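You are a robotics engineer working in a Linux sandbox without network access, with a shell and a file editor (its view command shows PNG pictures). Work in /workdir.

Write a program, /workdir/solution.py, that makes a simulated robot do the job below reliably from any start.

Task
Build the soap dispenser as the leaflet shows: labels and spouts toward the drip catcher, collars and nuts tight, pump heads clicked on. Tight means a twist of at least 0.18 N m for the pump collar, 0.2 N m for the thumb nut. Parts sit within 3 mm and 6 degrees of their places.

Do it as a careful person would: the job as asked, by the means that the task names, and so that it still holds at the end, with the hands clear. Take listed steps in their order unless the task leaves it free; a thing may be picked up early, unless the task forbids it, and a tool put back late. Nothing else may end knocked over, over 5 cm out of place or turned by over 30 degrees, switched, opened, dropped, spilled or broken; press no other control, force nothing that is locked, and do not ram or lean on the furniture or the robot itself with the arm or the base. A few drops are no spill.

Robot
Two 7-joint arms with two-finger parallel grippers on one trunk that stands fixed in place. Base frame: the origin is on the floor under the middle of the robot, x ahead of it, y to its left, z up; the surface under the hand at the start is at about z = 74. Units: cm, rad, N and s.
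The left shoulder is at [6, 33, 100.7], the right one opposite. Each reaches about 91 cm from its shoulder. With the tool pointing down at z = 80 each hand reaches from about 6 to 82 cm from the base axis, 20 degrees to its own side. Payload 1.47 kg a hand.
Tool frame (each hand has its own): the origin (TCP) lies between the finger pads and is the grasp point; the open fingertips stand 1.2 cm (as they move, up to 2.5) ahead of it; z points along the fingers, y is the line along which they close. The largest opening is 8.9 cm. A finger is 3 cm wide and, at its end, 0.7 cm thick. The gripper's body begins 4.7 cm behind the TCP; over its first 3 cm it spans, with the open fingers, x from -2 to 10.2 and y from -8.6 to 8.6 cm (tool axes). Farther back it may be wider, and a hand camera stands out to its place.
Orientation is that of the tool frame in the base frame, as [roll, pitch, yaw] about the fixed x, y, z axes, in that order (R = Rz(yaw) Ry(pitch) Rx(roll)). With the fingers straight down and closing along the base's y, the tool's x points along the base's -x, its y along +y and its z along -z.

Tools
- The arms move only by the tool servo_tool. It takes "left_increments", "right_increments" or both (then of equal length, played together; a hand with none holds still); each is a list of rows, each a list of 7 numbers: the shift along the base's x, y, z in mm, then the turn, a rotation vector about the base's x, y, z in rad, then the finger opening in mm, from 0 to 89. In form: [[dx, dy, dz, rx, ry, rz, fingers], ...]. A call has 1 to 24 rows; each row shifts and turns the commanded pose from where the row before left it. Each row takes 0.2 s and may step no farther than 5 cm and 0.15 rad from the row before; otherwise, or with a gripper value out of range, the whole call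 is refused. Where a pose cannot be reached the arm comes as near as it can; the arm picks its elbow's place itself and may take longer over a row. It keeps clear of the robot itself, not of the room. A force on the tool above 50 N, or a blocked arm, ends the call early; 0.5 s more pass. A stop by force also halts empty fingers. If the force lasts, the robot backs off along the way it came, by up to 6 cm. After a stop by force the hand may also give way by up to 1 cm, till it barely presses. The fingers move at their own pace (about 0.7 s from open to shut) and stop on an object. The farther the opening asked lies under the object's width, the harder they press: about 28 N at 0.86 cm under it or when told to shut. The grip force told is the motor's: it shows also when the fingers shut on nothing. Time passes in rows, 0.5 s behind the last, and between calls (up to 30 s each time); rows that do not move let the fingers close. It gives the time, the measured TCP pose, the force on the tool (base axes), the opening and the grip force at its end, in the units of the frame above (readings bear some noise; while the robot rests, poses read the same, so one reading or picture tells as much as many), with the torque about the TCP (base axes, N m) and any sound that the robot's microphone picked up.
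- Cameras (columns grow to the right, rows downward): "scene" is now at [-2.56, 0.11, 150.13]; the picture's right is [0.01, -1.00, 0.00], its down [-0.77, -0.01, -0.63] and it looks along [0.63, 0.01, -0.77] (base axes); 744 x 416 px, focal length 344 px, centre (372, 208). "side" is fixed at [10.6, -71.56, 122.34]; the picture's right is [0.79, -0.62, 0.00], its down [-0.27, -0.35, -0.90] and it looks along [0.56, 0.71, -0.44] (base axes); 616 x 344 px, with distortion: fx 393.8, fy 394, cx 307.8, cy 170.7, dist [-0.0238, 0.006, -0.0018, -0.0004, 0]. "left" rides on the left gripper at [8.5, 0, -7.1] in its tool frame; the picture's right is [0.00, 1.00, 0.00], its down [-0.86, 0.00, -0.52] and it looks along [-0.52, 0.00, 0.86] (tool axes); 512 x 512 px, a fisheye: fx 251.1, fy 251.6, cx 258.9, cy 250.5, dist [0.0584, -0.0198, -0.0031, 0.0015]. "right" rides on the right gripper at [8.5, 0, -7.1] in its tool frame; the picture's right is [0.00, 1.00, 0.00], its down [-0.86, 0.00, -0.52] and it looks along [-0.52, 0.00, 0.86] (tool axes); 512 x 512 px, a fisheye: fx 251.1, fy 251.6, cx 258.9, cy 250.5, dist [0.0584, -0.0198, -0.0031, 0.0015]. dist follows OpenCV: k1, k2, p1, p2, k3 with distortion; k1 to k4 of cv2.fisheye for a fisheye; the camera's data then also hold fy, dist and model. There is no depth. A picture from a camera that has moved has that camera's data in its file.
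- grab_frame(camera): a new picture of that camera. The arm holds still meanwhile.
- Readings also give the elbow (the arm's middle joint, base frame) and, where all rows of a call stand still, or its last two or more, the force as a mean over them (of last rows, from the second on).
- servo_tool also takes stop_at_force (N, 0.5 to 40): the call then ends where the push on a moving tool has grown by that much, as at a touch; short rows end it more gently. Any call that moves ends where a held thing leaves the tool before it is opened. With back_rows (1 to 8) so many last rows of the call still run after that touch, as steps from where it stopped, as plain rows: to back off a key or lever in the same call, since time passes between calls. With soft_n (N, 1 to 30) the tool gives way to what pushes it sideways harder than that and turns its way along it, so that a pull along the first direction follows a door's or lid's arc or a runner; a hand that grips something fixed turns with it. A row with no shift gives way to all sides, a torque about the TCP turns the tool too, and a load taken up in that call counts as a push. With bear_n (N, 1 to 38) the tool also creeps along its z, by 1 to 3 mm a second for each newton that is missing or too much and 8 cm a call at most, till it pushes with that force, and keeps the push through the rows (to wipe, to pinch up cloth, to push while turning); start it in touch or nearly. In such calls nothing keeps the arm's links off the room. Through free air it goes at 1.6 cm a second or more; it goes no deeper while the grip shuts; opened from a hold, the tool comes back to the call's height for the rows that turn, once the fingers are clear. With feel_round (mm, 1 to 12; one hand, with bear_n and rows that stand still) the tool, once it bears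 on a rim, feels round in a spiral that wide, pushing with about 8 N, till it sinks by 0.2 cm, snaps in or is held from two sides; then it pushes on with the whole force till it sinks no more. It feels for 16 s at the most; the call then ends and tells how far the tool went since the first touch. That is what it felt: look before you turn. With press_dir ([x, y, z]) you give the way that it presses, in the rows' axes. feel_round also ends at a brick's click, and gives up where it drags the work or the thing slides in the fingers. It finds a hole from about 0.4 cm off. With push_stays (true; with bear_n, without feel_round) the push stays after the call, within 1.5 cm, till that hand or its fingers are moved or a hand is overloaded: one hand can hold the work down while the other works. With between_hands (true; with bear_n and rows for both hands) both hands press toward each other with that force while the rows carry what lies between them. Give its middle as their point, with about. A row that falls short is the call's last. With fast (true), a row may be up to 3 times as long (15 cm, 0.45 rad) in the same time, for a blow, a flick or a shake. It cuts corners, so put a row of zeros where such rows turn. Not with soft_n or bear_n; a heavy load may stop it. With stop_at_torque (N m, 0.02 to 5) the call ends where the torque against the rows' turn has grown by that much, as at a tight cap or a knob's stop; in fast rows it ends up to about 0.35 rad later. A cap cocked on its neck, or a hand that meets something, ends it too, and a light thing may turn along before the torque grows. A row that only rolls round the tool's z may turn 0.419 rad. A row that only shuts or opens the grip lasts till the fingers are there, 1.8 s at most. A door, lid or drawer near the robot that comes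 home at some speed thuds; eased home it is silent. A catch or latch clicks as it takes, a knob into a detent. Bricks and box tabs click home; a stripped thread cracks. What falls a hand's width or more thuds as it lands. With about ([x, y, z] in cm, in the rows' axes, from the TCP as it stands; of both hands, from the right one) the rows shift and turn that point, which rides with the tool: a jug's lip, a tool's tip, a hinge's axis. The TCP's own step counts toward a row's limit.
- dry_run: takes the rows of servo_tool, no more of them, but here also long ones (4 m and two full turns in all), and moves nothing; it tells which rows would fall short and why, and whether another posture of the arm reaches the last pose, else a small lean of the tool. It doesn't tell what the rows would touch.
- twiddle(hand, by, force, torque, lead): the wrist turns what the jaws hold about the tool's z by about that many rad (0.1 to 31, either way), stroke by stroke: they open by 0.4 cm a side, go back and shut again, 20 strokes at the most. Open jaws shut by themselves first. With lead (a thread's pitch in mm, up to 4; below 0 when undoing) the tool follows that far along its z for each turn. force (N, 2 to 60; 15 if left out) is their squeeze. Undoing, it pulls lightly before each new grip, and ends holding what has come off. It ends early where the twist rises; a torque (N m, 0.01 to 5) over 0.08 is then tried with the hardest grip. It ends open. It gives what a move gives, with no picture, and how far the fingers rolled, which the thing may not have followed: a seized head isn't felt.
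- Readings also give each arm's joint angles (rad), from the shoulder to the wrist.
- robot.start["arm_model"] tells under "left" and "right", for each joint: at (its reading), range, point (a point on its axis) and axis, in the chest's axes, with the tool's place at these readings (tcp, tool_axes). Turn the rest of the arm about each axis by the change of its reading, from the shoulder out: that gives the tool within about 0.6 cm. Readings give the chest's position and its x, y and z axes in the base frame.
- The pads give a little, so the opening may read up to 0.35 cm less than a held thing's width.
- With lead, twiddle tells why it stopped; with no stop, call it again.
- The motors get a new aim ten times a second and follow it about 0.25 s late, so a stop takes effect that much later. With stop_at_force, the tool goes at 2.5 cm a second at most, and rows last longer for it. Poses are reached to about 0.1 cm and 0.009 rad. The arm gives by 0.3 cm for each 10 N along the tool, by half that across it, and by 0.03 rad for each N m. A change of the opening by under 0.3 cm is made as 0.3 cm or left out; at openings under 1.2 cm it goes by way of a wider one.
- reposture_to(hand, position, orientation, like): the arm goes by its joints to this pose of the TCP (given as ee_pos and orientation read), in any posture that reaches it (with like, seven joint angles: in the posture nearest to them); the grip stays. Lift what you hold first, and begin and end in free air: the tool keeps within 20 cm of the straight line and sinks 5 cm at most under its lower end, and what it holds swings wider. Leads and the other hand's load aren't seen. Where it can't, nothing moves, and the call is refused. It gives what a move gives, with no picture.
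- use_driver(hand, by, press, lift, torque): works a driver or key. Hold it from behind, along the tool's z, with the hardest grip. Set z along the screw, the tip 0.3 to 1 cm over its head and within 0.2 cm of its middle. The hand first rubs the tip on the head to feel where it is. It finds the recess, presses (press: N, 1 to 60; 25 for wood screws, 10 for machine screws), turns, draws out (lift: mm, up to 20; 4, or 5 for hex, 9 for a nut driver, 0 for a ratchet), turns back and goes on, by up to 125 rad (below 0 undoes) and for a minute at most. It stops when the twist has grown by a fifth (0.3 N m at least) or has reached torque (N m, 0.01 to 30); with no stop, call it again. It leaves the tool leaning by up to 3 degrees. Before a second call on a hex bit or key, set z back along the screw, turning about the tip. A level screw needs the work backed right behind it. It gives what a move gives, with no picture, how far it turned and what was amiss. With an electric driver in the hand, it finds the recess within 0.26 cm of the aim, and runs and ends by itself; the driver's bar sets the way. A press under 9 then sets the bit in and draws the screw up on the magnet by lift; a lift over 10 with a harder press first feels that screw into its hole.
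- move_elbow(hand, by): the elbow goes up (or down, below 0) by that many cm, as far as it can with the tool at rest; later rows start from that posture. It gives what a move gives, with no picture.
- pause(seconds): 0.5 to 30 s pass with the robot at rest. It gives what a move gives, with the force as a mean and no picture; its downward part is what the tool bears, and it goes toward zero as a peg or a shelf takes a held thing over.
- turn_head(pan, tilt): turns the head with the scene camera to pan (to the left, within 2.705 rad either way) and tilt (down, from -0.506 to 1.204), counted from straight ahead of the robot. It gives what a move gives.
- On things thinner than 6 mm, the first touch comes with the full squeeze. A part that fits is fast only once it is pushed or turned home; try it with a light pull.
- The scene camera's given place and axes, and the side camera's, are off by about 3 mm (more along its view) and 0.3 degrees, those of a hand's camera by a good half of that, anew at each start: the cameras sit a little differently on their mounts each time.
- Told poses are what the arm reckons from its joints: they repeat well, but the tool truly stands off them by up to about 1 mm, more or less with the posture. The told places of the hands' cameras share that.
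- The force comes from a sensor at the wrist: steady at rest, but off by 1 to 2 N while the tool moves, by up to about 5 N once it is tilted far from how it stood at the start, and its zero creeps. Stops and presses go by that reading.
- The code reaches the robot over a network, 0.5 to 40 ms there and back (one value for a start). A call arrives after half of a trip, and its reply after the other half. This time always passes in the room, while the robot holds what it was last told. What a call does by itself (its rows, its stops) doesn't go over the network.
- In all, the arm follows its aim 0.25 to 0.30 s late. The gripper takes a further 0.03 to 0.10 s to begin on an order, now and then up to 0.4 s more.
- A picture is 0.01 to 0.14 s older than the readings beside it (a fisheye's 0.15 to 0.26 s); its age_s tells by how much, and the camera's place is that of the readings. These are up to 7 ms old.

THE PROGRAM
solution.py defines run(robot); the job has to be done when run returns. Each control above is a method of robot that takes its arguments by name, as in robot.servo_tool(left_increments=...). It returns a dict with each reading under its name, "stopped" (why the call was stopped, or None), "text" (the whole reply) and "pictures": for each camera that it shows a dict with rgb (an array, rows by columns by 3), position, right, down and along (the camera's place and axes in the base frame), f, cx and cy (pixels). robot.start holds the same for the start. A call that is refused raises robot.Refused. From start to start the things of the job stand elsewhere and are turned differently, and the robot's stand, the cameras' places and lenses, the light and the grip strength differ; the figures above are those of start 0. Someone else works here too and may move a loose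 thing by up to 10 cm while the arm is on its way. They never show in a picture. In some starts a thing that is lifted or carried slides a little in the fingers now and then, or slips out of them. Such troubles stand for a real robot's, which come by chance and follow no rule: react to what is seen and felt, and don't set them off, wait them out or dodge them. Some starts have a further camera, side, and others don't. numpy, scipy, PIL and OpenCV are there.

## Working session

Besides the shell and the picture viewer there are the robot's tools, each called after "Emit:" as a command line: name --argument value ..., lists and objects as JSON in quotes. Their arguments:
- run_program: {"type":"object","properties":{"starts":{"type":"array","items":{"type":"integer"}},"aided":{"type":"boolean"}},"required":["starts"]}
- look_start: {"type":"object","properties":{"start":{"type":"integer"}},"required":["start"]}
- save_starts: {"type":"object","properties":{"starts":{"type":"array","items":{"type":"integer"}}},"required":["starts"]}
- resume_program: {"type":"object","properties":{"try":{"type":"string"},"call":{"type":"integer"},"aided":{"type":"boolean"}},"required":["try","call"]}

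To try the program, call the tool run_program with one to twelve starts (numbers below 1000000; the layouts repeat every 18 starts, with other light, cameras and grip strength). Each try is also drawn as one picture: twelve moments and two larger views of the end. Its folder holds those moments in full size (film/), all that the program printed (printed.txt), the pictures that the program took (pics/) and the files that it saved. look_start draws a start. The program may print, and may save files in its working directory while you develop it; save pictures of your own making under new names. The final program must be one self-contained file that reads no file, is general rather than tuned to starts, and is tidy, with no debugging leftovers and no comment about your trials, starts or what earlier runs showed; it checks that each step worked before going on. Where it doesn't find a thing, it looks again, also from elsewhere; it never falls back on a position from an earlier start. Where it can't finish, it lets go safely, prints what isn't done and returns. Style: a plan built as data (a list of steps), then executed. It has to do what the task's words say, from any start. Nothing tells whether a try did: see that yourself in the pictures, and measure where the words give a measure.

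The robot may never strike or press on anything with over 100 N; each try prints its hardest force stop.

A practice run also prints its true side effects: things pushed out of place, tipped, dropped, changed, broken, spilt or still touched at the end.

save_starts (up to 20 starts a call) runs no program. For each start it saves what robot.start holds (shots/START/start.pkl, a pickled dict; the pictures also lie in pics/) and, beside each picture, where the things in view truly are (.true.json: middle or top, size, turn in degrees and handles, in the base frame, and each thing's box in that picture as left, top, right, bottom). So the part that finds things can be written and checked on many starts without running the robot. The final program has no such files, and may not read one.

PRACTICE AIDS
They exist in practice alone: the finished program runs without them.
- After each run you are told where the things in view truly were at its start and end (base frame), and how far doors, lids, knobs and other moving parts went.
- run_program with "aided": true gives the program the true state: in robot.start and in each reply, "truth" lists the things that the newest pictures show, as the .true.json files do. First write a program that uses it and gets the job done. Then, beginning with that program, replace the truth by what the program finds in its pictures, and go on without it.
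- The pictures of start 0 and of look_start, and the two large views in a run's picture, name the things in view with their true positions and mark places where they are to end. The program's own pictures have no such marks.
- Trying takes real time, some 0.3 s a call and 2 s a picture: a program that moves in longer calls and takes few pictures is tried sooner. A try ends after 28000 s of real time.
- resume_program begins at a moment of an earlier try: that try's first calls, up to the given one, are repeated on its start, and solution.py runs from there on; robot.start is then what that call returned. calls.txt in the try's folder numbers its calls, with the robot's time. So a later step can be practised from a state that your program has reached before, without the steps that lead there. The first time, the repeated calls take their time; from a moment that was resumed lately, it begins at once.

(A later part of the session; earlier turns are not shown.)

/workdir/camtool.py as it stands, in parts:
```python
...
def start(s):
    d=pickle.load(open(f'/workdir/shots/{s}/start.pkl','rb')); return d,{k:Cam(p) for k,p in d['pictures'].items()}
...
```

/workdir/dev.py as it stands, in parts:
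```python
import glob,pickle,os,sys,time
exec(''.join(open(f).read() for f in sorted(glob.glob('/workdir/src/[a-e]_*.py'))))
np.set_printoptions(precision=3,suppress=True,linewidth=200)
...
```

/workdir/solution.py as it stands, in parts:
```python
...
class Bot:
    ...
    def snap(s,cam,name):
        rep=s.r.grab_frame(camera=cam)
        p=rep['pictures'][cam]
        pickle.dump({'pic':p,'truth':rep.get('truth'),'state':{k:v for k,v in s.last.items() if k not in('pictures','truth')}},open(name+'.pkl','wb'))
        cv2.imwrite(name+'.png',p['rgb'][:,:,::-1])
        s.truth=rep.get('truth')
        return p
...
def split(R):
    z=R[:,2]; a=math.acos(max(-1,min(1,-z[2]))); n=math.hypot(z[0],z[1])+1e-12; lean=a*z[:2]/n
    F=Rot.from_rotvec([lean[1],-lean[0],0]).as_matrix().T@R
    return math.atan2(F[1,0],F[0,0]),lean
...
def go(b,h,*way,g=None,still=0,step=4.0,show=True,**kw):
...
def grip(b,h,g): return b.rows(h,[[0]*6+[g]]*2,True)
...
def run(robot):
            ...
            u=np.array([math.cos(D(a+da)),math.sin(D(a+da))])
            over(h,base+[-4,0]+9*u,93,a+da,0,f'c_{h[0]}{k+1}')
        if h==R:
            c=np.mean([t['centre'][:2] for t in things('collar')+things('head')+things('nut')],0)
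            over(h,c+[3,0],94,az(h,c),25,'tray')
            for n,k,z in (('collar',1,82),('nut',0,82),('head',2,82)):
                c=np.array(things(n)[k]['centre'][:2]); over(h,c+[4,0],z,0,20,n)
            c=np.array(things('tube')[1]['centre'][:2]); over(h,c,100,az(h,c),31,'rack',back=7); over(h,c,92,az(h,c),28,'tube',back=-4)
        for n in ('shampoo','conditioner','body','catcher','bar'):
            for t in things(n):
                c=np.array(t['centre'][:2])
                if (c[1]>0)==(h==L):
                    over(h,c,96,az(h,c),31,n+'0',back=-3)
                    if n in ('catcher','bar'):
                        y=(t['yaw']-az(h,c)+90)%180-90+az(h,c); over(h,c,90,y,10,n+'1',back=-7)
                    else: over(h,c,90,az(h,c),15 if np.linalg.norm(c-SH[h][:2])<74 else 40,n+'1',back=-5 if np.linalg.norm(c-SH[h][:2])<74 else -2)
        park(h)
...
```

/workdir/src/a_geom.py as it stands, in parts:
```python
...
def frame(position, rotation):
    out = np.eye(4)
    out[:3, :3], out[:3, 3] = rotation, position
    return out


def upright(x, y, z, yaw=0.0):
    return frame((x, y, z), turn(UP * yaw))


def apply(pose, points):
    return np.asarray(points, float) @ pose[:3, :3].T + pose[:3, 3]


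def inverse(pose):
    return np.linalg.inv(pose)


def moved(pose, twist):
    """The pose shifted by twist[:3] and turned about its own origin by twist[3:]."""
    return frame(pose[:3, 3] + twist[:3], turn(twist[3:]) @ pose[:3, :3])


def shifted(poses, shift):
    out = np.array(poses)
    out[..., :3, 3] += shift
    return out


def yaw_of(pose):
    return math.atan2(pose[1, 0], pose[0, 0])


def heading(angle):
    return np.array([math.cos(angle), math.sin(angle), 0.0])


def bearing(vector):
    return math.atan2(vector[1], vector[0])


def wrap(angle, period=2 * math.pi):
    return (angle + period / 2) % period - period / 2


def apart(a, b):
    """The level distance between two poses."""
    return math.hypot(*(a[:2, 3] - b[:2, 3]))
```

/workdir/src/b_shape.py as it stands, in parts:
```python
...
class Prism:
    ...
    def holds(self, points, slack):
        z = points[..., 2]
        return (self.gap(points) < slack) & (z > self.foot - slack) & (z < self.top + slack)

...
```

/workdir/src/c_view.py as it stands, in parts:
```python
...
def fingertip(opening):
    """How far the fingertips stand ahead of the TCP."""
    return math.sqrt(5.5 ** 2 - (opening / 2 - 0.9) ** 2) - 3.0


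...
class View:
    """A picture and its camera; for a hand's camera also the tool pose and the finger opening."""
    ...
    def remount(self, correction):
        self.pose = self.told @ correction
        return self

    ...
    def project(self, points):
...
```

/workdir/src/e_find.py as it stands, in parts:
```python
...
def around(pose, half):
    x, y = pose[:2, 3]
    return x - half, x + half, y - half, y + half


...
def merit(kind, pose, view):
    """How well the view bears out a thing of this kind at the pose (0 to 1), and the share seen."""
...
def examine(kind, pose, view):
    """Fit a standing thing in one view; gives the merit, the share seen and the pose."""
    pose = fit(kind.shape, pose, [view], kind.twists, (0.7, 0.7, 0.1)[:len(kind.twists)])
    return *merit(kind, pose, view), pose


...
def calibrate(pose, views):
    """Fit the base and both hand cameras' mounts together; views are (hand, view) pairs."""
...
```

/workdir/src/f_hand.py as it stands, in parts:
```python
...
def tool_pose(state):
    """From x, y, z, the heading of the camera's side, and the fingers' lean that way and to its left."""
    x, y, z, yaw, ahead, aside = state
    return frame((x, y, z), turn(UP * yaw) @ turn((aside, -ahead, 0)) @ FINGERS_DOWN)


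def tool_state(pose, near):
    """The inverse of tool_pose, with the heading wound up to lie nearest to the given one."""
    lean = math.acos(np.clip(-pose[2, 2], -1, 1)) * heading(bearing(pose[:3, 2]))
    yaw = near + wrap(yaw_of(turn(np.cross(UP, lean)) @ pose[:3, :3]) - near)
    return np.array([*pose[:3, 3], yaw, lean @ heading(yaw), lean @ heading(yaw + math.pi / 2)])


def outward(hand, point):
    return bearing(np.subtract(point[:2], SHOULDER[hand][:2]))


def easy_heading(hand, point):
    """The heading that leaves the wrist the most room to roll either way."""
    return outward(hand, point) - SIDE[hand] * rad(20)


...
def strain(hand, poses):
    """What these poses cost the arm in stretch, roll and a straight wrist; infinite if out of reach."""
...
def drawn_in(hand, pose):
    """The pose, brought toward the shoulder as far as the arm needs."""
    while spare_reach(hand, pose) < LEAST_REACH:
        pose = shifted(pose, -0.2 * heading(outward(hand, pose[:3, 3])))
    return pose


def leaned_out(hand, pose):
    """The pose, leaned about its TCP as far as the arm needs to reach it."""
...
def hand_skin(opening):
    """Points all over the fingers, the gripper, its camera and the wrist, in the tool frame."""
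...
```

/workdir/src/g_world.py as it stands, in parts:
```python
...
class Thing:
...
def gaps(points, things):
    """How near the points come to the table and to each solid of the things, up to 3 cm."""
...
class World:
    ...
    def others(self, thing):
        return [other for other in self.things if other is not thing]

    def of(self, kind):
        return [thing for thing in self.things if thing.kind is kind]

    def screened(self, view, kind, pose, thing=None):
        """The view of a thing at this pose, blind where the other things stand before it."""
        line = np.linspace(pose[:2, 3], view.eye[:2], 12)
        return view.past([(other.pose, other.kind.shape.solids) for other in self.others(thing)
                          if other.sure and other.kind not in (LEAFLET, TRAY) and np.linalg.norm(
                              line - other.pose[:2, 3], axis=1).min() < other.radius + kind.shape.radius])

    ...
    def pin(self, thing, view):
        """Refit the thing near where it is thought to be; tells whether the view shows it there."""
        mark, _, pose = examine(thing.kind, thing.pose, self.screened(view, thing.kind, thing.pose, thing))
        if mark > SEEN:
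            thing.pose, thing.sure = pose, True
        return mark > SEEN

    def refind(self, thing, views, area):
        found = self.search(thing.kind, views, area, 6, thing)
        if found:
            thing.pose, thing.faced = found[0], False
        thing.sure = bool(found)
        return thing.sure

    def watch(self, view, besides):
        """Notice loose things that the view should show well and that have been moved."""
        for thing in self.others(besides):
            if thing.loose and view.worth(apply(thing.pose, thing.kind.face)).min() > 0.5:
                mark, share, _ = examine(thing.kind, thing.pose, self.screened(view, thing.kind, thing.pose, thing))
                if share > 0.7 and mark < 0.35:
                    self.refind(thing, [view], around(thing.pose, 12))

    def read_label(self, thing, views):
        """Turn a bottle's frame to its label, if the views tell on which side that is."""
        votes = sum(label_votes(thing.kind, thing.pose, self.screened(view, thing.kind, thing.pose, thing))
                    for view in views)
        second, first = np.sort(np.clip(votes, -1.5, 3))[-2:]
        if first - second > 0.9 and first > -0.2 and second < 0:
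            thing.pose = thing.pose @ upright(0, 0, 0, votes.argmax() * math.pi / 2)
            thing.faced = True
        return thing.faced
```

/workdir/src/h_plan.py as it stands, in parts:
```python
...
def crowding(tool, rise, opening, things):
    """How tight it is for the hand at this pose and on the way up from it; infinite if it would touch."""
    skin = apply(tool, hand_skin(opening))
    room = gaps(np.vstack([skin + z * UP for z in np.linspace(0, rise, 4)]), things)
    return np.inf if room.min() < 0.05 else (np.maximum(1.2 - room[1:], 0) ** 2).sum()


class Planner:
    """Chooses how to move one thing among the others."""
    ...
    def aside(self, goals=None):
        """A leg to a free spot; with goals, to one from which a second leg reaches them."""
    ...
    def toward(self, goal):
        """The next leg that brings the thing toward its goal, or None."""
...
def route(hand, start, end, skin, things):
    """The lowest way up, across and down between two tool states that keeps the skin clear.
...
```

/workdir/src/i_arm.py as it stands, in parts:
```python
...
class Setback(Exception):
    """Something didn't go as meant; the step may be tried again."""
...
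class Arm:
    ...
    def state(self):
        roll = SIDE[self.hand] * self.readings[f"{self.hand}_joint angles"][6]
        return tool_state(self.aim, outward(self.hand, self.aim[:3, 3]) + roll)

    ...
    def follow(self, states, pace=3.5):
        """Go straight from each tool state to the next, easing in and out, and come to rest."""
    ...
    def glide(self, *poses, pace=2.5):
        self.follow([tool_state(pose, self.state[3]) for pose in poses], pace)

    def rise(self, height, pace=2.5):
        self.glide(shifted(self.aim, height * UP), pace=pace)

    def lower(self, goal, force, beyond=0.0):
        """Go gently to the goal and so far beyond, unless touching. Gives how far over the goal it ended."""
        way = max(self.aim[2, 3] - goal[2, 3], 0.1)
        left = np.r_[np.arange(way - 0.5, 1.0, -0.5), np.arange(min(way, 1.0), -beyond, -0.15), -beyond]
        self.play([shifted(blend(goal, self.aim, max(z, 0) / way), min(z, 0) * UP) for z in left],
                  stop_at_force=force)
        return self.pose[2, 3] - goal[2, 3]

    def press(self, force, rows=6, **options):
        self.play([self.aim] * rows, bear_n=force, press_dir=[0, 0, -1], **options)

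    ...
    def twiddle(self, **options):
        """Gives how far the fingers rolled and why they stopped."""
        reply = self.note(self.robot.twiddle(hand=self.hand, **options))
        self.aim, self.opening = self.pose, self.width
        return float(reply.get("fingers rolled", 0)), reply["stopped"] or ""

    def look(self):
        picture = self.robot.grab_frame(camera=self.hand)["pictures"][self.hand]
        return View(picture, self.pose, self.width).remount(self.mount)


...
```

```bash
cd /workdir; python - <<'EOF'
p='src/g_world.py'; s=open(p).read()
s=s.replace("if first - second > 0.9 and first > -0.2 and second < 0:","if (first > 0.9 and second < 0.2) or (first > -0.2 and second < -0.7):")
open(p,'w').write(s)
EOF
cat > src/j_job.py <<'EOF'


# ---------------------------------------------------------------- doing the work

@dataclass(frozen=True)
class Place:
    """Where a part's foot first comes to rest, in the frame of the dispenser's base."""
    name: str
    kind: Kind
    x: float
    y: float
    z: float
    on: "Place" = None         # the part it goes onto, if not the base
    sink: float = 0.0          # how much lower it sits once screwed or clicked home
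    lead: float = 0.0          # its thread's pitch
    torque: float = 0.0
    push: float = 0.0


@dataclass
class Hold:
    """A thing in a hand: its pose in the tool frame, and how the hand's camera first saw it there."""
    arm: Arm
    thing: Thing
    pose: np.ndarray
    sight: np.ndarray
    origin: np.ndarray


STOCK = (("shampoo", SHAMPOO, 1), ("conditioner", CONDITIONER, 1), ("body wash", BODY_WASH, 1),
         ("lock bar", BAR, 1), ("drip catcher", CATCHER, 1), ("pump tube", TUBE, 3),
         ("thumb nut", NUT, 2), ("pump head", HEAD, 3), ("pump collar", COLLAR, 3))
STATIONS = (("left", 68, 34), ("left", 44, 12), ("right", 60, -30), ("right", 68, -2))
MORE_STATIONS = (("right", 42, -10), ("right", 45, -45), ("right", 75, -35),
                 ("left", 76, 12), ("left", 76, 48), ("left", 46, 46))
CAMERA = np.array([8.5, 0.0, -7.1])
ATTEMPTS = 8


def gauge(kind, view, guess):
    """The pose in the tool frame at which the hand's camera sees the thing it holds."""
    pose, tool = view.tool @ guess, view.tool
    across = tool[:3, 1]
    axes = [across, np.cross(across, pose[:3, 2]), pose[:3, 2]][:3 if kind.period else 2]
    twists = np.array([*(np.r_[axis, 0, 0, 0] for axis in tool[:3, :3].T),
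                       *(np.r_[np.cross(axis, pose[:3, 3] - tool[:3, 3]), axis] for axis in axes)])
    spread = (0.4, 0.05, 0.4, 0.1, 0.03, 0.08)[:len(twists)]
    return inverse(tool) @ fit(kind.shape, pose, [view], twists, spread, (10, 6, 4, 2.5, 2))


class Builder:
    def __init__(self, robot):
        self.robot, self.world = robot, World()
        readings = {key: value for key, value in robot.start.items() if key != "pictures"}
        self.arms = {hand: Arm(robot, hand, readings) for hand in HANDS}
        self.active = self.hold = self.base = None
        self.built = {}

    # ---- getting about

    def travel(self, arm, goal):
        skin, things = hand_skin(round(max(arm.opening, arm.width), 1)), self.world.things
        if self.hold:
            skin = np.vstack([skin, apply(self.hold.pose, self.hold.thing.kind.shape.skin)])
            things = self.world.others(self.hold.thing)
        states = route(arm.hand, arm.state, tool_state(goal, easy_heading(arm.hand, goal[:3, 3])), skin, things)
        if states is None:
            raise Setback("no clear way there")
        arm.follow(states, 3.0 if self.hold else 4.0)

    def park(self, arm):
        arm.opening = WIDE_OPEN if arm.aim[2, 3] > 95 else arm.opening
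        self.travel(arm, tool_pose((42, 46 * SIDE[arm.hand], 106, 0, rad(15), 0)))

    def use(self, hand):
        if self.active not in (None, self.arms[hand]):
            self.park(self.active)
        self.active = self.arms[hand]
        return self.active

    def nearer_hand(self, point):
        return min(HANDS, key=lambda hand: np.linalg.norm(point[:2] - SHOULDER[hand][:2])
                   - (8 if self.arms[hand] is self.active else 0))

    # ---- looking

    def peek(self, eye, hand=None, swing=0.0):
        """A picture from as near to this point as the hand gets with room to spare."""
        arm = self.use(hand or self.nearer_hand(eye))
        reach = np.linalg.norm(eye[:2] - SHOULDER[arm.hand][:2])
        lean = 0.0 if swing else np.interp(reach, (35, 60, 80), np.radians((12, 26, 32)))
        pose = tool_pose((0, 0, 0, outward(arm.hand, eye) + swing, lean, 0))
        pose = drawn_in(arm.hand, shifted(pose, eye - pose[:3, :3] @ CAMERA))
        while gaps(apply(pose, hand_skin(WIDE_OPEN)), self.world.things).min() < 2:
            pose = drawn_in(arm.hand, shifted(pose, (-1, 0, 1)))
        self.travel(arm, pose)
        if arm.opening < WIDE_OPEN:
            arm.grip(WIDE_OPEN)
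        return arm.look()

    def look_round(self, stations):
        return [(hand, self.peek(np.array([x, y, 114.0]), hand)) for hand, x, y in stations]

    def survey(self):
        """Find the base, true up the hands' cameras on it, and find all the parts."""
        for arm in self.arms.values():
            arm.opening = WIDE_OPEN
            arm.glide(frame((45, 36 * SIDE[arm.hand], 106), arm.aim[:3, :3]), pace=4)
            self.park(arm)
        self.robot.turn_head(pan=0.05, tilt=0.88)
        scene = View(self.robot.grab_frame(camera="scene")["pictures"]["scene"])
        seen = [(hand, arm.look()) for hand, arm in self.arms.items()] + self.look_round(STATIONS)
        world, stations = self.world, list(MORE_STATIONS)

        def discover(name, kind, count, area=BENCH, yaws=None):
            while not world.discover(name, kind, count, [scene, *(view for _, view in seen)], area, yaws):
                if not stations:
                    return False
                seen.extend(self.look_round([stations.pop(0) for _ in range(3)]))
            return True

        facing_robot = np.radians(np.arange(-45, 45.1, 1.5))
        if not discover("base", BASE, 1, yaws=facing_robot):
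            raise Setback("the base isn't to be seen")
        self.base = world.of(BASE)[0]
        discover("leaflet", LEAFLET, 1, around(shifted(self.base.pose, (22, 0, 0)), 22), facing_robot)
        close = [(hand, self.peek(apply(self.base.pose, (-3.5, 0, height)) + out * heading(
                     outward(hand, self.base.pose[:3, 3]) + swing), hand, swing))
                 for hand in ("right", "left")
                 for swing, out, height in ((0, 0, 30), (rad(-75), 0, 26), (rad(75), 0, 26))]
        self.base.pose, mounts = calibrate(self.base.pose, close)
        seen += close
        for hand, view in seen:
            self.arms[hand].mount = mounts[hand]
            view.remount(mounts[hand])
        discover("tray", TRAY, 1)
        for name, kind, count in STOCK:
            if kind in (NUT, HEAD, COLLAR) and world.of(TRAY):
                world.discover(name, kind, count, [view for _, view in seen], around(world.of(TRAY)[0].pose, 15))
            if not discover(name, kind, count):
                raise Setback(f"a {name} isn't to be seen")
        first, last = max(((a.pose, b.pose) for a in world.of(TUBE) for b in world.of(TUBE)), key=lambda p: apart(*p))
        middle, row = (first + last)[:3, 3] / 2, (first - last)[:3, 3]
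        world.things.append(Thing("rack", RACK, upright(*middle[:2], TABLE, bearing(row) + math.pi / 2), False))
        for kind in BOTTLES:
            world.read_label(world.of(kind)[0], [scene, *(view for _, view in seen)])

    def seek(self, thing):
        """Look for a thing that isn't where it was: over that place, round about it, then everywhere."""
        views, spot = [], thing.pose[:3, 3]
        for dx, dy in ((-2, 0), (-6, 13), (-6, -13)):
            views.append(self.peek(np.array([spot[0] + dx, spot[1] + dy, TABLE + 33])))
            if self.world.refind(thing, views, around(thing.pose, 17)):
                return
        views += [view for _, view in self.look_round(STATIONS + MORE_STATIONS)]
        if not self.world.refind(thing, views, BENCH):
            raise Setback(f"the {thing.name} isn't to be seen")

    def find_label(self, thing):
        """Look at a bottle's sides, the nearest first, till it is plain which has the label."""
        hand, views = self.nearer_hand(thing.pose[:3, 3]), []
        eyes = apply(thing.pose, [16 * heading(side * math.pi / 2) + 27 * UP for side in range(4)])
        for eye in sorted(eyes, key=lambda eye: eye[0]):
            views.append(self.peek(eye, hand))
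            self.world.pin(thing, views[-1])
            if self.world.read_label(thing, views):
                return
        thing.sure = not thing.loose
        raise Setback(f"the label of the {thing.name} isn't to be seen")

    def confirm(self, thing, view):
        """Make sure that a thing stands where it was put, looking twice more if need be."""
        for dx, dy in ((-6, 0), (-3, 7), (None, None)):
            mark, _, pose = examine(thing.kind, thing.pose, self.world.screened(view, thing.kind, thing.pose, thing))
            if mark > 0.4 and apart(pose, thing.pose) < 0.8:
                return pose
            if dx is not None:
                view = self.peek(thing.pose[:3, 3] + (dx, dy, thing.kind.shape.height + 17))
        thing.sure = False
        raise Setback(f"the {thing.name} didn't stay where it was put")

    # ---- picking up and setting down

    def pick(self, thing, leg):
        arm, handling, planned = self.use(leg.hand), HANDLING[thing.kind], thing.pose
        arm.opening = handling.opening
        self.travel(arm, shifted(planned @ leg.grasp, HOVER * UP))
        view = arm.look()
        thing.sure = self.world.pin(thing, view)
        self.world.watch(view, thing)
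        tool = thing.pose @ leg.grasp
        if not thing.sure or apart(thing.pose, planned) > 1 or np.isinf(
                crowding(tool, HOVER, handling.opening, self.world.others(thing))):
            raise Setback("things have moved")
        arm.glide(shifted(tool, (HOVER - 1) * UP))
        thing.sure = False
        if arm.lower(tool, 6) > 0.35:
            raise Setback("the fingers met something on the way down")
        arm.grip(0)
        if abs(arm.width - handling.width) > 0.2:
            raise Setback("the fingers didn't shut on it")
        view, expected = arm.look(), thing.pose
        if not self.world.pin(thing, view) or apart(thing.pose, expected) > 0.8:
            thing.sure = False
            raise Setback("it doesn't sit right in the fingers")
        pose = inverse(arm.pose) @ thing.pose
        self.hold = Hold(arm, thing, pose, gauge(thing.kind, view, pose), thing.pose)
        arm.rise(HOVER, pace=1.5)

    def follow_slide(self, view):
        """Take note if the held thing has slid in the fingers since the last look."""
        hold, shape = self.hold, self.hold.thing.kind.shape
        sight = gauge(hold.thing.kind, view, hold.sight)
        edges = shape.edges(apply(inverse(view.tool @ sight), view.eye))[:, :3]
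        shift = view.project(apply(view.tool @ sight, edges)) - view.project(apply(view.tool @ hold.sight, edges))
        if np.sqrt((shift ** 2).sum(1).mean()) > 1.5:
            hold.pose, hold.sight = sight @ inverse(hold.sight) @ hold.pose, sight
        hold.thing.pose = view.tool @ hold.pose

    def stand_off(self, entry):
        """A pose near the entry from which the camera sees the seat past the held thing."""
        hold, handling = self.hold, HANDLING[self.hold.thing.kind]
        skin = np.vstack([hand_skin(handling.width), apply(hold.pose, hold.thing.kind.shape.skin)])
        back = -handling.standoff * heading(tool_state(entry, 0)[3])
        for shift in (back, back + 2 * UP, back / 2, back + 5 * UP):
            pose = shifted(entry, shift)
            if (np.isfinite(strain(hold.arm.hand, pose))
                    and gaps(apply(pose, skin), self.world.others(hold.thing)).min() > 1):
                return pose
        return entry

    def set_down(self, goal, height, bed=None):
        """Bring the held thing down from this height onto its goal, which lies on the bed if one is given."""
        hold, arm, handling = self.hold, self.hold.arm, HANDLING[self.hold.thing.kind]
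        for _ in range(3):
            self.travel(arm, self.stand_off(shifted(goal @ inverse(hold.pose), height * UP)))
            view, seat = arm.look(), goal
            self.follow_slide(view)
            if bed:
                seen = self.world.screened(view, bed.kind, bed.pose, bed)
                spread = (0.15, 0.15, 0.004)[:len(bed.kind.twists)]
                seat = fit(bed.kind.shape, bed.pose, [seen], bed.kind.twists, spread) @ inverse(bed.pose) @ goal
            tool = seat @ inverse(hold.pose)
            self.travel(arm, shifted(tool, height * UP))
            over = arm.lower(tool, 5, 0.9)
            if over > handling.slack and bed:
                arm.press(8, 3, feel_round=3)
                over = arm.lower(shifted(arm.pose, (tool[2, 3] - arm.pose[2, 3]) * UP), 4, 0.3)
            if -0.6 < over <= handling.slack:
                return
            arm.rise(height - over)
        raise Setback(f"the {hold.thing.name} doesn't go down to its seat")

    def let_go(self, pose):
        """Open the hand, lift it clear and see that the thing stays at the pose."""
        arm, thing = self.hold.arm, self.hold.thing
        self.hold, thing.pose = None, pose
        arm.grip(HANDLING[thing.kind].opening)
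        self.back_off(arm)
        return self.confirm(thing, arm.look())

    def back_off(self, arm):
        arm.glide(shifted(arm.aim, 2 * UP), leaned_out(arm.hand, shifted(arm.aim, HOVER * UP)), pace=2)

    def move_aside(self, thing, leg):
        self.pick(thing, leg)
        self.set_down(leg.goal, 4)
        thing.pose = self.let_go(leg.goal)

    def recover(self, setback):
        """Leave the hand empty and clear, ready for another go."""
        hold, arm = self.hold, self.active
        if hold and isinstance(setback, Dropped):
            self.hold, hold.thing.sure = None, False
            hold.thing.pose = upright(*(arm.pose @ hold.pose)[:2, 3], TABLE)
        elif hold:
            self.set_down(hold.origin, HOVER)
            hold.thing.pose = self.let_go(hold.origin)
            return
        if arm and arm.opening == 0:
            arm.grip(arm.width + 1.5)
        if arm and gaps(apply(arm.aim, hand_skin(round(arm.opening, 1))), self.world.things).min() < 2:
            self.back_off(arm)

    def persist(self, action):
        """Repeat the action till it says that it is done, recovering from each setback."""
        setback = None
        for _ in range(ATTEMPTS):
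            try:
                if setback:
                    self.recover(setback)
                setback = None
                if action():
                    return
            except Setback as error:
                print(f"  again: {error}")
                setback = error
        raise setback or Setback("too many attempts")

    # ---- the steps

    def goal(self, place):
        return self.base.pose @ upright(place.x, place.y, place.z)

    def loose_parts(self, kind):
        for thing in self.world.things:
            if thing.loose and not thing.sure:
                self.seek(thing)
        parts = [thing for thing in self.world.of(kind) if thing.loose]
        for thing in parts:
            if kind in BOTTLES and not thing.faced:
                self.find_label(thing)
        return parts

    def make_room(self, thing):
        """Set aside the nearest loose thing that can be moved."""
        near = [other for other in self.world.others(thing)
                if other.loose and apart(other.pose, thing.pose) < thing.radius + other.radius + 10]
        for other in sorted(near, key=lambda other: gaps(apply(thing.pose, thing.kind.shape.skin), [other])[1:].min()
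                            + 0.1 * apart(other.pose, thing.pose)):
            leg = Planner(other, self.world.others(other)).aside()
            if leg:
                return self.move_aside(other, leg)
        raise Setback(f"no hand gets at the {thing.name}")

    def keep_in_reach(self, place, earlier):
        """Set a part aside now if the earlier places, once filled, would shut it in."""
        thing = self.loose_parts(place.kind)[0]
        then = [other for other in self.world.others(thing) if other.kind not in {p.kind for p in earlier}]
        then += [Thing(p.name, p.kind, self.goal(p)) for p in earlier]
        if Planner(thing, then).toward(self.goal(place)):
            return True
        leg = Planner(thing, self.world.others(thing)).aside()
        if leg:
            self.move_aside(thing, leg)
        else:
            self.make_room(thing)
        return False

    def put(self, place):
        """Move a part one leg toward its place; tells whether it is there."""
        goal, parts = self.goal(place), self.loose_parts(place.kind)
        legs = [(Planner(thing, self.world.others(thing)).toward(goal), thing) for thing in parts]
        if not any(leg for leg, _ in legs):
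            self.make_room(parts[0])
            return False
        leg, thing = min((option for option in legs if option[0]), key=lambda option: option[0].cost)
        if not leg.last:
            self.move_aside(thing, leg)
            return False
        self.pick(thing, leg)
        self.set_down(leg.goal, HANDLING[thing.kind].entry, self.built.get(place.on, self.base))
        if place.push:
            self.click_on(place)
        seen = self.let_go(shifted(leg.goal, -place.sink * UP) if place.push else leg.goal)
        if thing.kind in BOTTLES:
            thing.faced = False
            self.find_label(thing)
            seen, thing.pose = thing.pose, thing.pose if abs(wrap(yaw_of(thing.pose) - yaw_of(goal))) > 0.5 else goal
        if thing.kind.period and abs(wrap(yaw_of(seen) - yaw_of(leg.goal))) > rad(5):
            thing.pose = seen
            raise Setback(f"the {thing.name} is turned the wrong way")
        thing.loose, self.built[place] = False, thing
        return True

    def click_on(self, place):
        arm, home = self.hold.arm, self.goal(place)[2, 3] - place.sink
        for force in (place.push, place.push + 6):
            arm.press(force)
            if "snap" in arm.heard or "click" in arm.heard or (arm.pose @ self.hold.pose)[2, 3] < home + 0.1:
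                return
        raise Setback(f"the {place.name} doesn't click on")

    def tighten(self, place):
        """Screw down a part that rests on its thread, till the twist asked for."""
        thing, handling = self.built[place], HANDLING[place.kind]
        tips = thing.pose[:3, 3] + handling.tips * UP + 0.1 * UP

        def over(hand, yaw, depth):
            pose = leaned_out(hand, tool_pose((*tips + fingertip(handling.width) * UP - depth * UP, yaw, 0, 0)))
            return shifted(pose, np.r_[tips[:2] - apply(pose, (0, 0, fingertip(handling.width) - 0.6))[:2], 0])

        hand = min(HANDS, key=lambda hand: over(hand, 0, 0)[2, 2] - 1e-5 * (self.arms[hand] is self.active))
        arm, yaw = self.use(hand), outward(hand, tips)
        arm.opening = handling.opening
        self.travel(arm, over(hand, yaw, -HOVER))
        tips[:2] = self.confirm(thing, arm.look())[:2, 3]
        arm.opening = handling.opening
        self.travel(arm, over(hand, yaw, -4))
        if arm.lower(over(hand, yaw, 0), 6) > 0.35:
            raise Setback("the fingers met something on the way down")
        needed, rolled = 2 * math.pi * place.sink / place.lead, 0.0
        while rolled < 2 * needed:
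            more, why = arm.twiddle(by=needed / 5, lead=10 * place.lead, torque=place.torque)
            rolled += more
            if why:
                break
            arm.glide(over(hand, arm.state[3], place.sink * min(1.0, rolled / needed)), pace=0.5)
        self.back_off(arm)
        if "torque" not in why:
            raise Setback(f"the {place.name} doesn't come tight: {why or 'it turns freely'}")
        thing.pose = shifted(self.goal(place), -place.sink * UP)
        self.confirm(thing, arm.look())
        return True

    def stand_clear(self):
        """Put down what is held, as well as can be, and take both hands away."""
        for action in (lambda: self.recover(Setback()), lambda: self.active and self.park(self.active)):
            try:
                action()
            except (Setback, self.robot.Refused) as error:
                print(f"  while clearing: {error}")
                if self.hold:
                    arm, self.hold = self.hold.arm, None
                    arm.lower(shifted(arm.aim, (TABLE + 2 - arm.aim[2, 3]) * UP), 4)
                    arm.grip(arm.width + 1.5)
                    self.back_off(arm)
EOF
cat > src/k_main.py <<'EOF'


# ---------------------------------------------------------------- the plan

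@dataclass(frozen=True)
class Step:
    title: str
    action: object
    arguments: tuple


def make_plan():
    """The leaflet's steps in their order. The base, its first, already stands on the table."""
    rows = (("shampoo", SHAMPOO, PITCH), ("conditioner", CONDITIONER, 0.0), ("body wash", BODY_WASH, -PITCH))
    catcher = Place("drip catcher", CATCHER, WELL_X, 0, POCKET_FLOOR)
    bottles = [Place(f"{name} bottle", kind, 0, y, POCKET_FLOOR) for name, kind, y in rows]
    tubes = [Place(f"{name} tube", TUBE, 0, y, 2.7, bottle) for (name, _, y), bottle in zip(rows, bottles)]
    collars = [Place(f"{name} collar", COLLAR, 0, y, 11.6, tube, sink=0.6, lead=0.3, torque=0.25)
               for (name, _, y), tube in zip(rows, tubes)]
    bar = Place("lock bar", BAR, 0, 0, 10.55)
    nuts = [Place(f"{side} thumb nut", NUT, 0, SIDE[side] * POST_Y, 12.0, sink=0.6, lead=0.1, torque=0.28)
            for side in ("right", "left")]
    heads = [Place(f"{name} head", HEAD, 0, y, 15.5, tube, sink=0.55, push=22)
             for (name, _, y), tube in zip(rows, tubes)]
    places = [catcher, *bottles, *tubes, *collars, bar, *nuts, *heads]

    plan = [Step(f"keep the {place.name} in reach", Builder.keep_in_reach, (place, places[:places.index(place)]))
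            for place in (bar, *bottles[1:])]
    for place in places:
        plan.append(Step(f"put the {place.name} in place", Builder.put, (place,)))
        if place.torque:
            plan.append(Step(f"tighten the {place.name}", Builder.tighten, (place,)))
    return plan


def run(robot):
    builder, plan, done = Builder(robot), make_plan(), 0
    try:
        builder.survey()
        for step in plan:
            print(step.title)
            builder.persist(lambda: step.action(builder, *step.arguments))
            done += 1
    except (Setback, robot.Refused) as error:
        print(f"Stopped: {error}")
    builder.stand_clear()
    print("The dispenser is built." if done == len(plan) else
          "Not done: " + "; ".join(step.title for step in plan[done:]))
EOF
sed -i 's/src\/\[a-e\]_/src\/[a-k]_/' dev.py
cat > debug.py <<'EOF'


# ================= DEBUG ADD-ON =================
import pickle as _pk, time as _tm, traceback as _tb, builtins as _bi
np.set_printoptions(precision=2, suppress=True, linewidth=200)
_LOG = open('log.txt', 'w'); _S = dict(n=0, truth=None, b=None, calls=0)
_KN = {v: k for k, v in list(globals().items()) if isinstance(v, Kind)}
def _log(*a): _bi.print(*a, file=_LOG, flush=True)
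def _clock(): return _S['b'].arms['left'].readings['clock'] if _S['b'] else 0
def print(*a):
    _log(f'## {_clock()}', *a)
    if not str(a[0]).startswith(('put', 'keep', 'tighten')): _bi.print(_clock(), _S.get('step'), *a)
    else: _S['step'] = a[0]
def _fp(p): return f'({p[0,3]:.2f},{p[1,3]:.2f},{p[2,3]:.2f} y{math.degrees(yaw_of(p)):.1f} t{math.degrees(math.acos(min(1,abs(p[2,2])))):.1f})'
class _Robot:
    def __init__(s, r): s._r = r; s.start = r.start; s.Refused = r.Refused
    def __getattr__(s, name):
        def call(**k):
            rep = getattr(s._r, name)(**k); _S['calls'] += 1
            if name == 'grab_frame':
                _S['truth'] = rep.get('truth'); _S['n'] += 1; b = _S['b']; pic = rep['pictures'][k['camera']]
                arm = b.arms.get(k['camera'])
                _pk.dump(dict(pic={**pic, 'rgb': cv2.imencode('.png', np.asarray(pic['rgb']))[1]}, tool=arm and arm.pose, width=arm and arm.width, mount=arm and arm.mount, truth=rep.get('truth'),
                              things=[(t.name, _KN[t.kind], t.pose, t.loose, t.sure) for t in b.world.things],
                              hold=b.hold and (b.hold.thing.name, b.hold.pose, b.hold.sight)), open(f'v{_S["n"]:03d}.pkl', 'wb'))
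                _log(f'[{_S["calls"]}] look v{_S["n"]:03d} {k["camera"]}')
            elif name != 'turn_head':
                h = k.get('hand') or ('left' if 'left_increments' in k else 'right'); rows = k.get(h + '_increments', [])
                f = lambda v: ','.join(f'{x:g}' for x in v)
                st = tool_state(frame(rep[h + '_ee_pos'], Rotation.from_euler('xyz', rep[h + '_orientation']).as_matrix()), 0)
                extra = [l[:150] for l in rep['text'].split('\n') if not l.startswith(('left_', 'right_', 'chest', 'head pan', 'clock', 'left joints', 'right joints', 'stops so far'))]
                extra = [l.replace("the force on the tool changed by as much as was asked", 'TOUCH').split('; the commanded')[0] for l in extra]
                j = rep[h + '_joint angles']
                _log(f'[{_S["calls"]}] {rep["clock"]} {h[0]} {name[:5]} n{len(rows)}', {a: b for a, b in k.items() if 'incr' not in a and a not in ('hand', 'press_dir')} or '', 'p', f(rep[h + '_ee_pos']), 'a', f(np.degrees(st[3:]).round(1)),
                     'F', f(rep[h + '_ft_force']), 'w', rep[h + '_grip_width'], 'j', f(np.round(j[4:], 1)), 'e', round(rep[h + '_elbow'][2]), *extra)
            return rep
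        return call
def _true(thing):
    T = [t for t in _S['truth'] or [] if thing.name.split()[-1] in t['name']]
    if not T: return ''
    t = min(T, key=lambda t: math.hypot(t['centre'][0] - thing.pose[0, 3], t['centre'][1] - thing.pose[1, 3]))
    return f"TRUE {t['centre'][:2]} z{t['foot_top_z']} y{(t['yaw'] + 270) % 360 - 180} t{t['tilt']}"
def _wrap(owner, name, after):
    old = getattr(owner, name) if owner else globals()[name]
    def new(*a, **k):
        t = _tm.process_time(); out = old(*a, **k); after(out, _tm.process_time() - t, *a, **k); return out
    setattr(owner, name, new) if owner else globals().__setitem__(name, new)
_wrap(None, 'examine', lambda o, t, kind, *a: _S.__setitem__('ex', o))
_wrap(World, 'pin', lambda o, t, w, th, v: _log(f'   pin {th.name} {o} m{_S["ex"][0]:.2f} s{_S["ex"][1]:.2f}', _fp(_S['ex'][2]), _true(th)))
_wrap(World, 'refind', lambda o, t, w, th, *a: _log(f'   refind {th.name} {o}', _fp(th.pose), _true(th)))
_wrap(World, 'read_label', lambda o, t, w, th, *a: _log(f'   label {th.name} {o}', _fp(th.pose), _true(th)))
_wrap(World, 'discover', lambda o, t, w, n, kind, *a, **k: _log(f'   discover {n} {o} {t:.1f}s', *[_fp(x.pose) for x in w.of(kind)]))
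_wrap(Builder, 'confirm', lambda o, t, b, th, v: _log(f'   confirm {th.name} m{_S["ex"][0]:.2f} s{_S["ex"][1]:.2f}', _fp(th.pose), '->', _fp(o), _true(th)))
_wrap(Planner, 'toward', lambda o, t, p, g: _log(f'   plan {p.thing.name} {t:.1f}s', o and (round(o.cost, 2), o.hand, o.last, _fp(o.goal), np.degrees(tool_state(p.thing.pose @ o.grasp, 0)[3:5]).round(), np.degrees(tool_state(o.goal @ o.grasp, 0)[3:5]).round())))
_wrap(None, 'calibrate', lambda o, t, *a: _log('   calibrate', _fp(o[0]), *[(h, m[:3, 3], Rotation.from_matrix(m[:3, :3]).as_rotvec() * 1000) for h, m in o[1].items()]))
def _gauged(o, t, kind, view, guess):
    d = inverse(guess) @ o
    _log('   gauge', _KN[kind], 'm%.2f s%.2f' % merit(kind, view.tool @ o, view), 'tool shift', apply(o @ inverse(guess), (0, 0, 1.5)) - (0, 0, 1.5), 'rot', np.degrees(Rotation.from_matrix(d[:3, :3]).as_rotvec()))
_wrap(None, 'gauge', _gauged)
_fs = Builder.follow_slide
def _fs2(b, view):
    old = b.hold.pose; _fs(b, view); _log('   held', b.hold.thing.name, 'SLID' if b.hold.pose is not old else '', _fp(b.hold.thing.pose), _true(b.hold.thing))
Builder.follow_slide = _fs2
_wrap(Arm, 'lower', lambda o, t, a, g, *r: _log(f'   lower over {o:.2f} goal', g[:3, 3]))
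_bi0 = Builder.__init__
def _init(b, robot): _bi0(b, robot); _S['b'] = b
Builder.__init__ = _init
_run = run
def run(robot):
    try: _run(_Robot(robot))
    except Exception:
        _log(_tb.format_exc()); raise
    _bi.print('cpu', round(_tm.process_time()))
EOF
cat > build.sh <<'EOF'
#!/bin/bash
cd /workdir; cat src/[a-k]_*.py > solution.py; [ "$1" = d ] && cat debug.py >> solution.py; [ -n "$2" ] && cat $2 >> solution.py; python -c "import ast;ast.parse(open('solution.py').read())" && wc -l solution.py
EOF
chmod +x build.sh; ./build.sh d; python -m pyflakes solution.py 2>&1 | head; python -c "import dev"
```

```text
1650 solution.py
python3.13: No module named pyflakes
```

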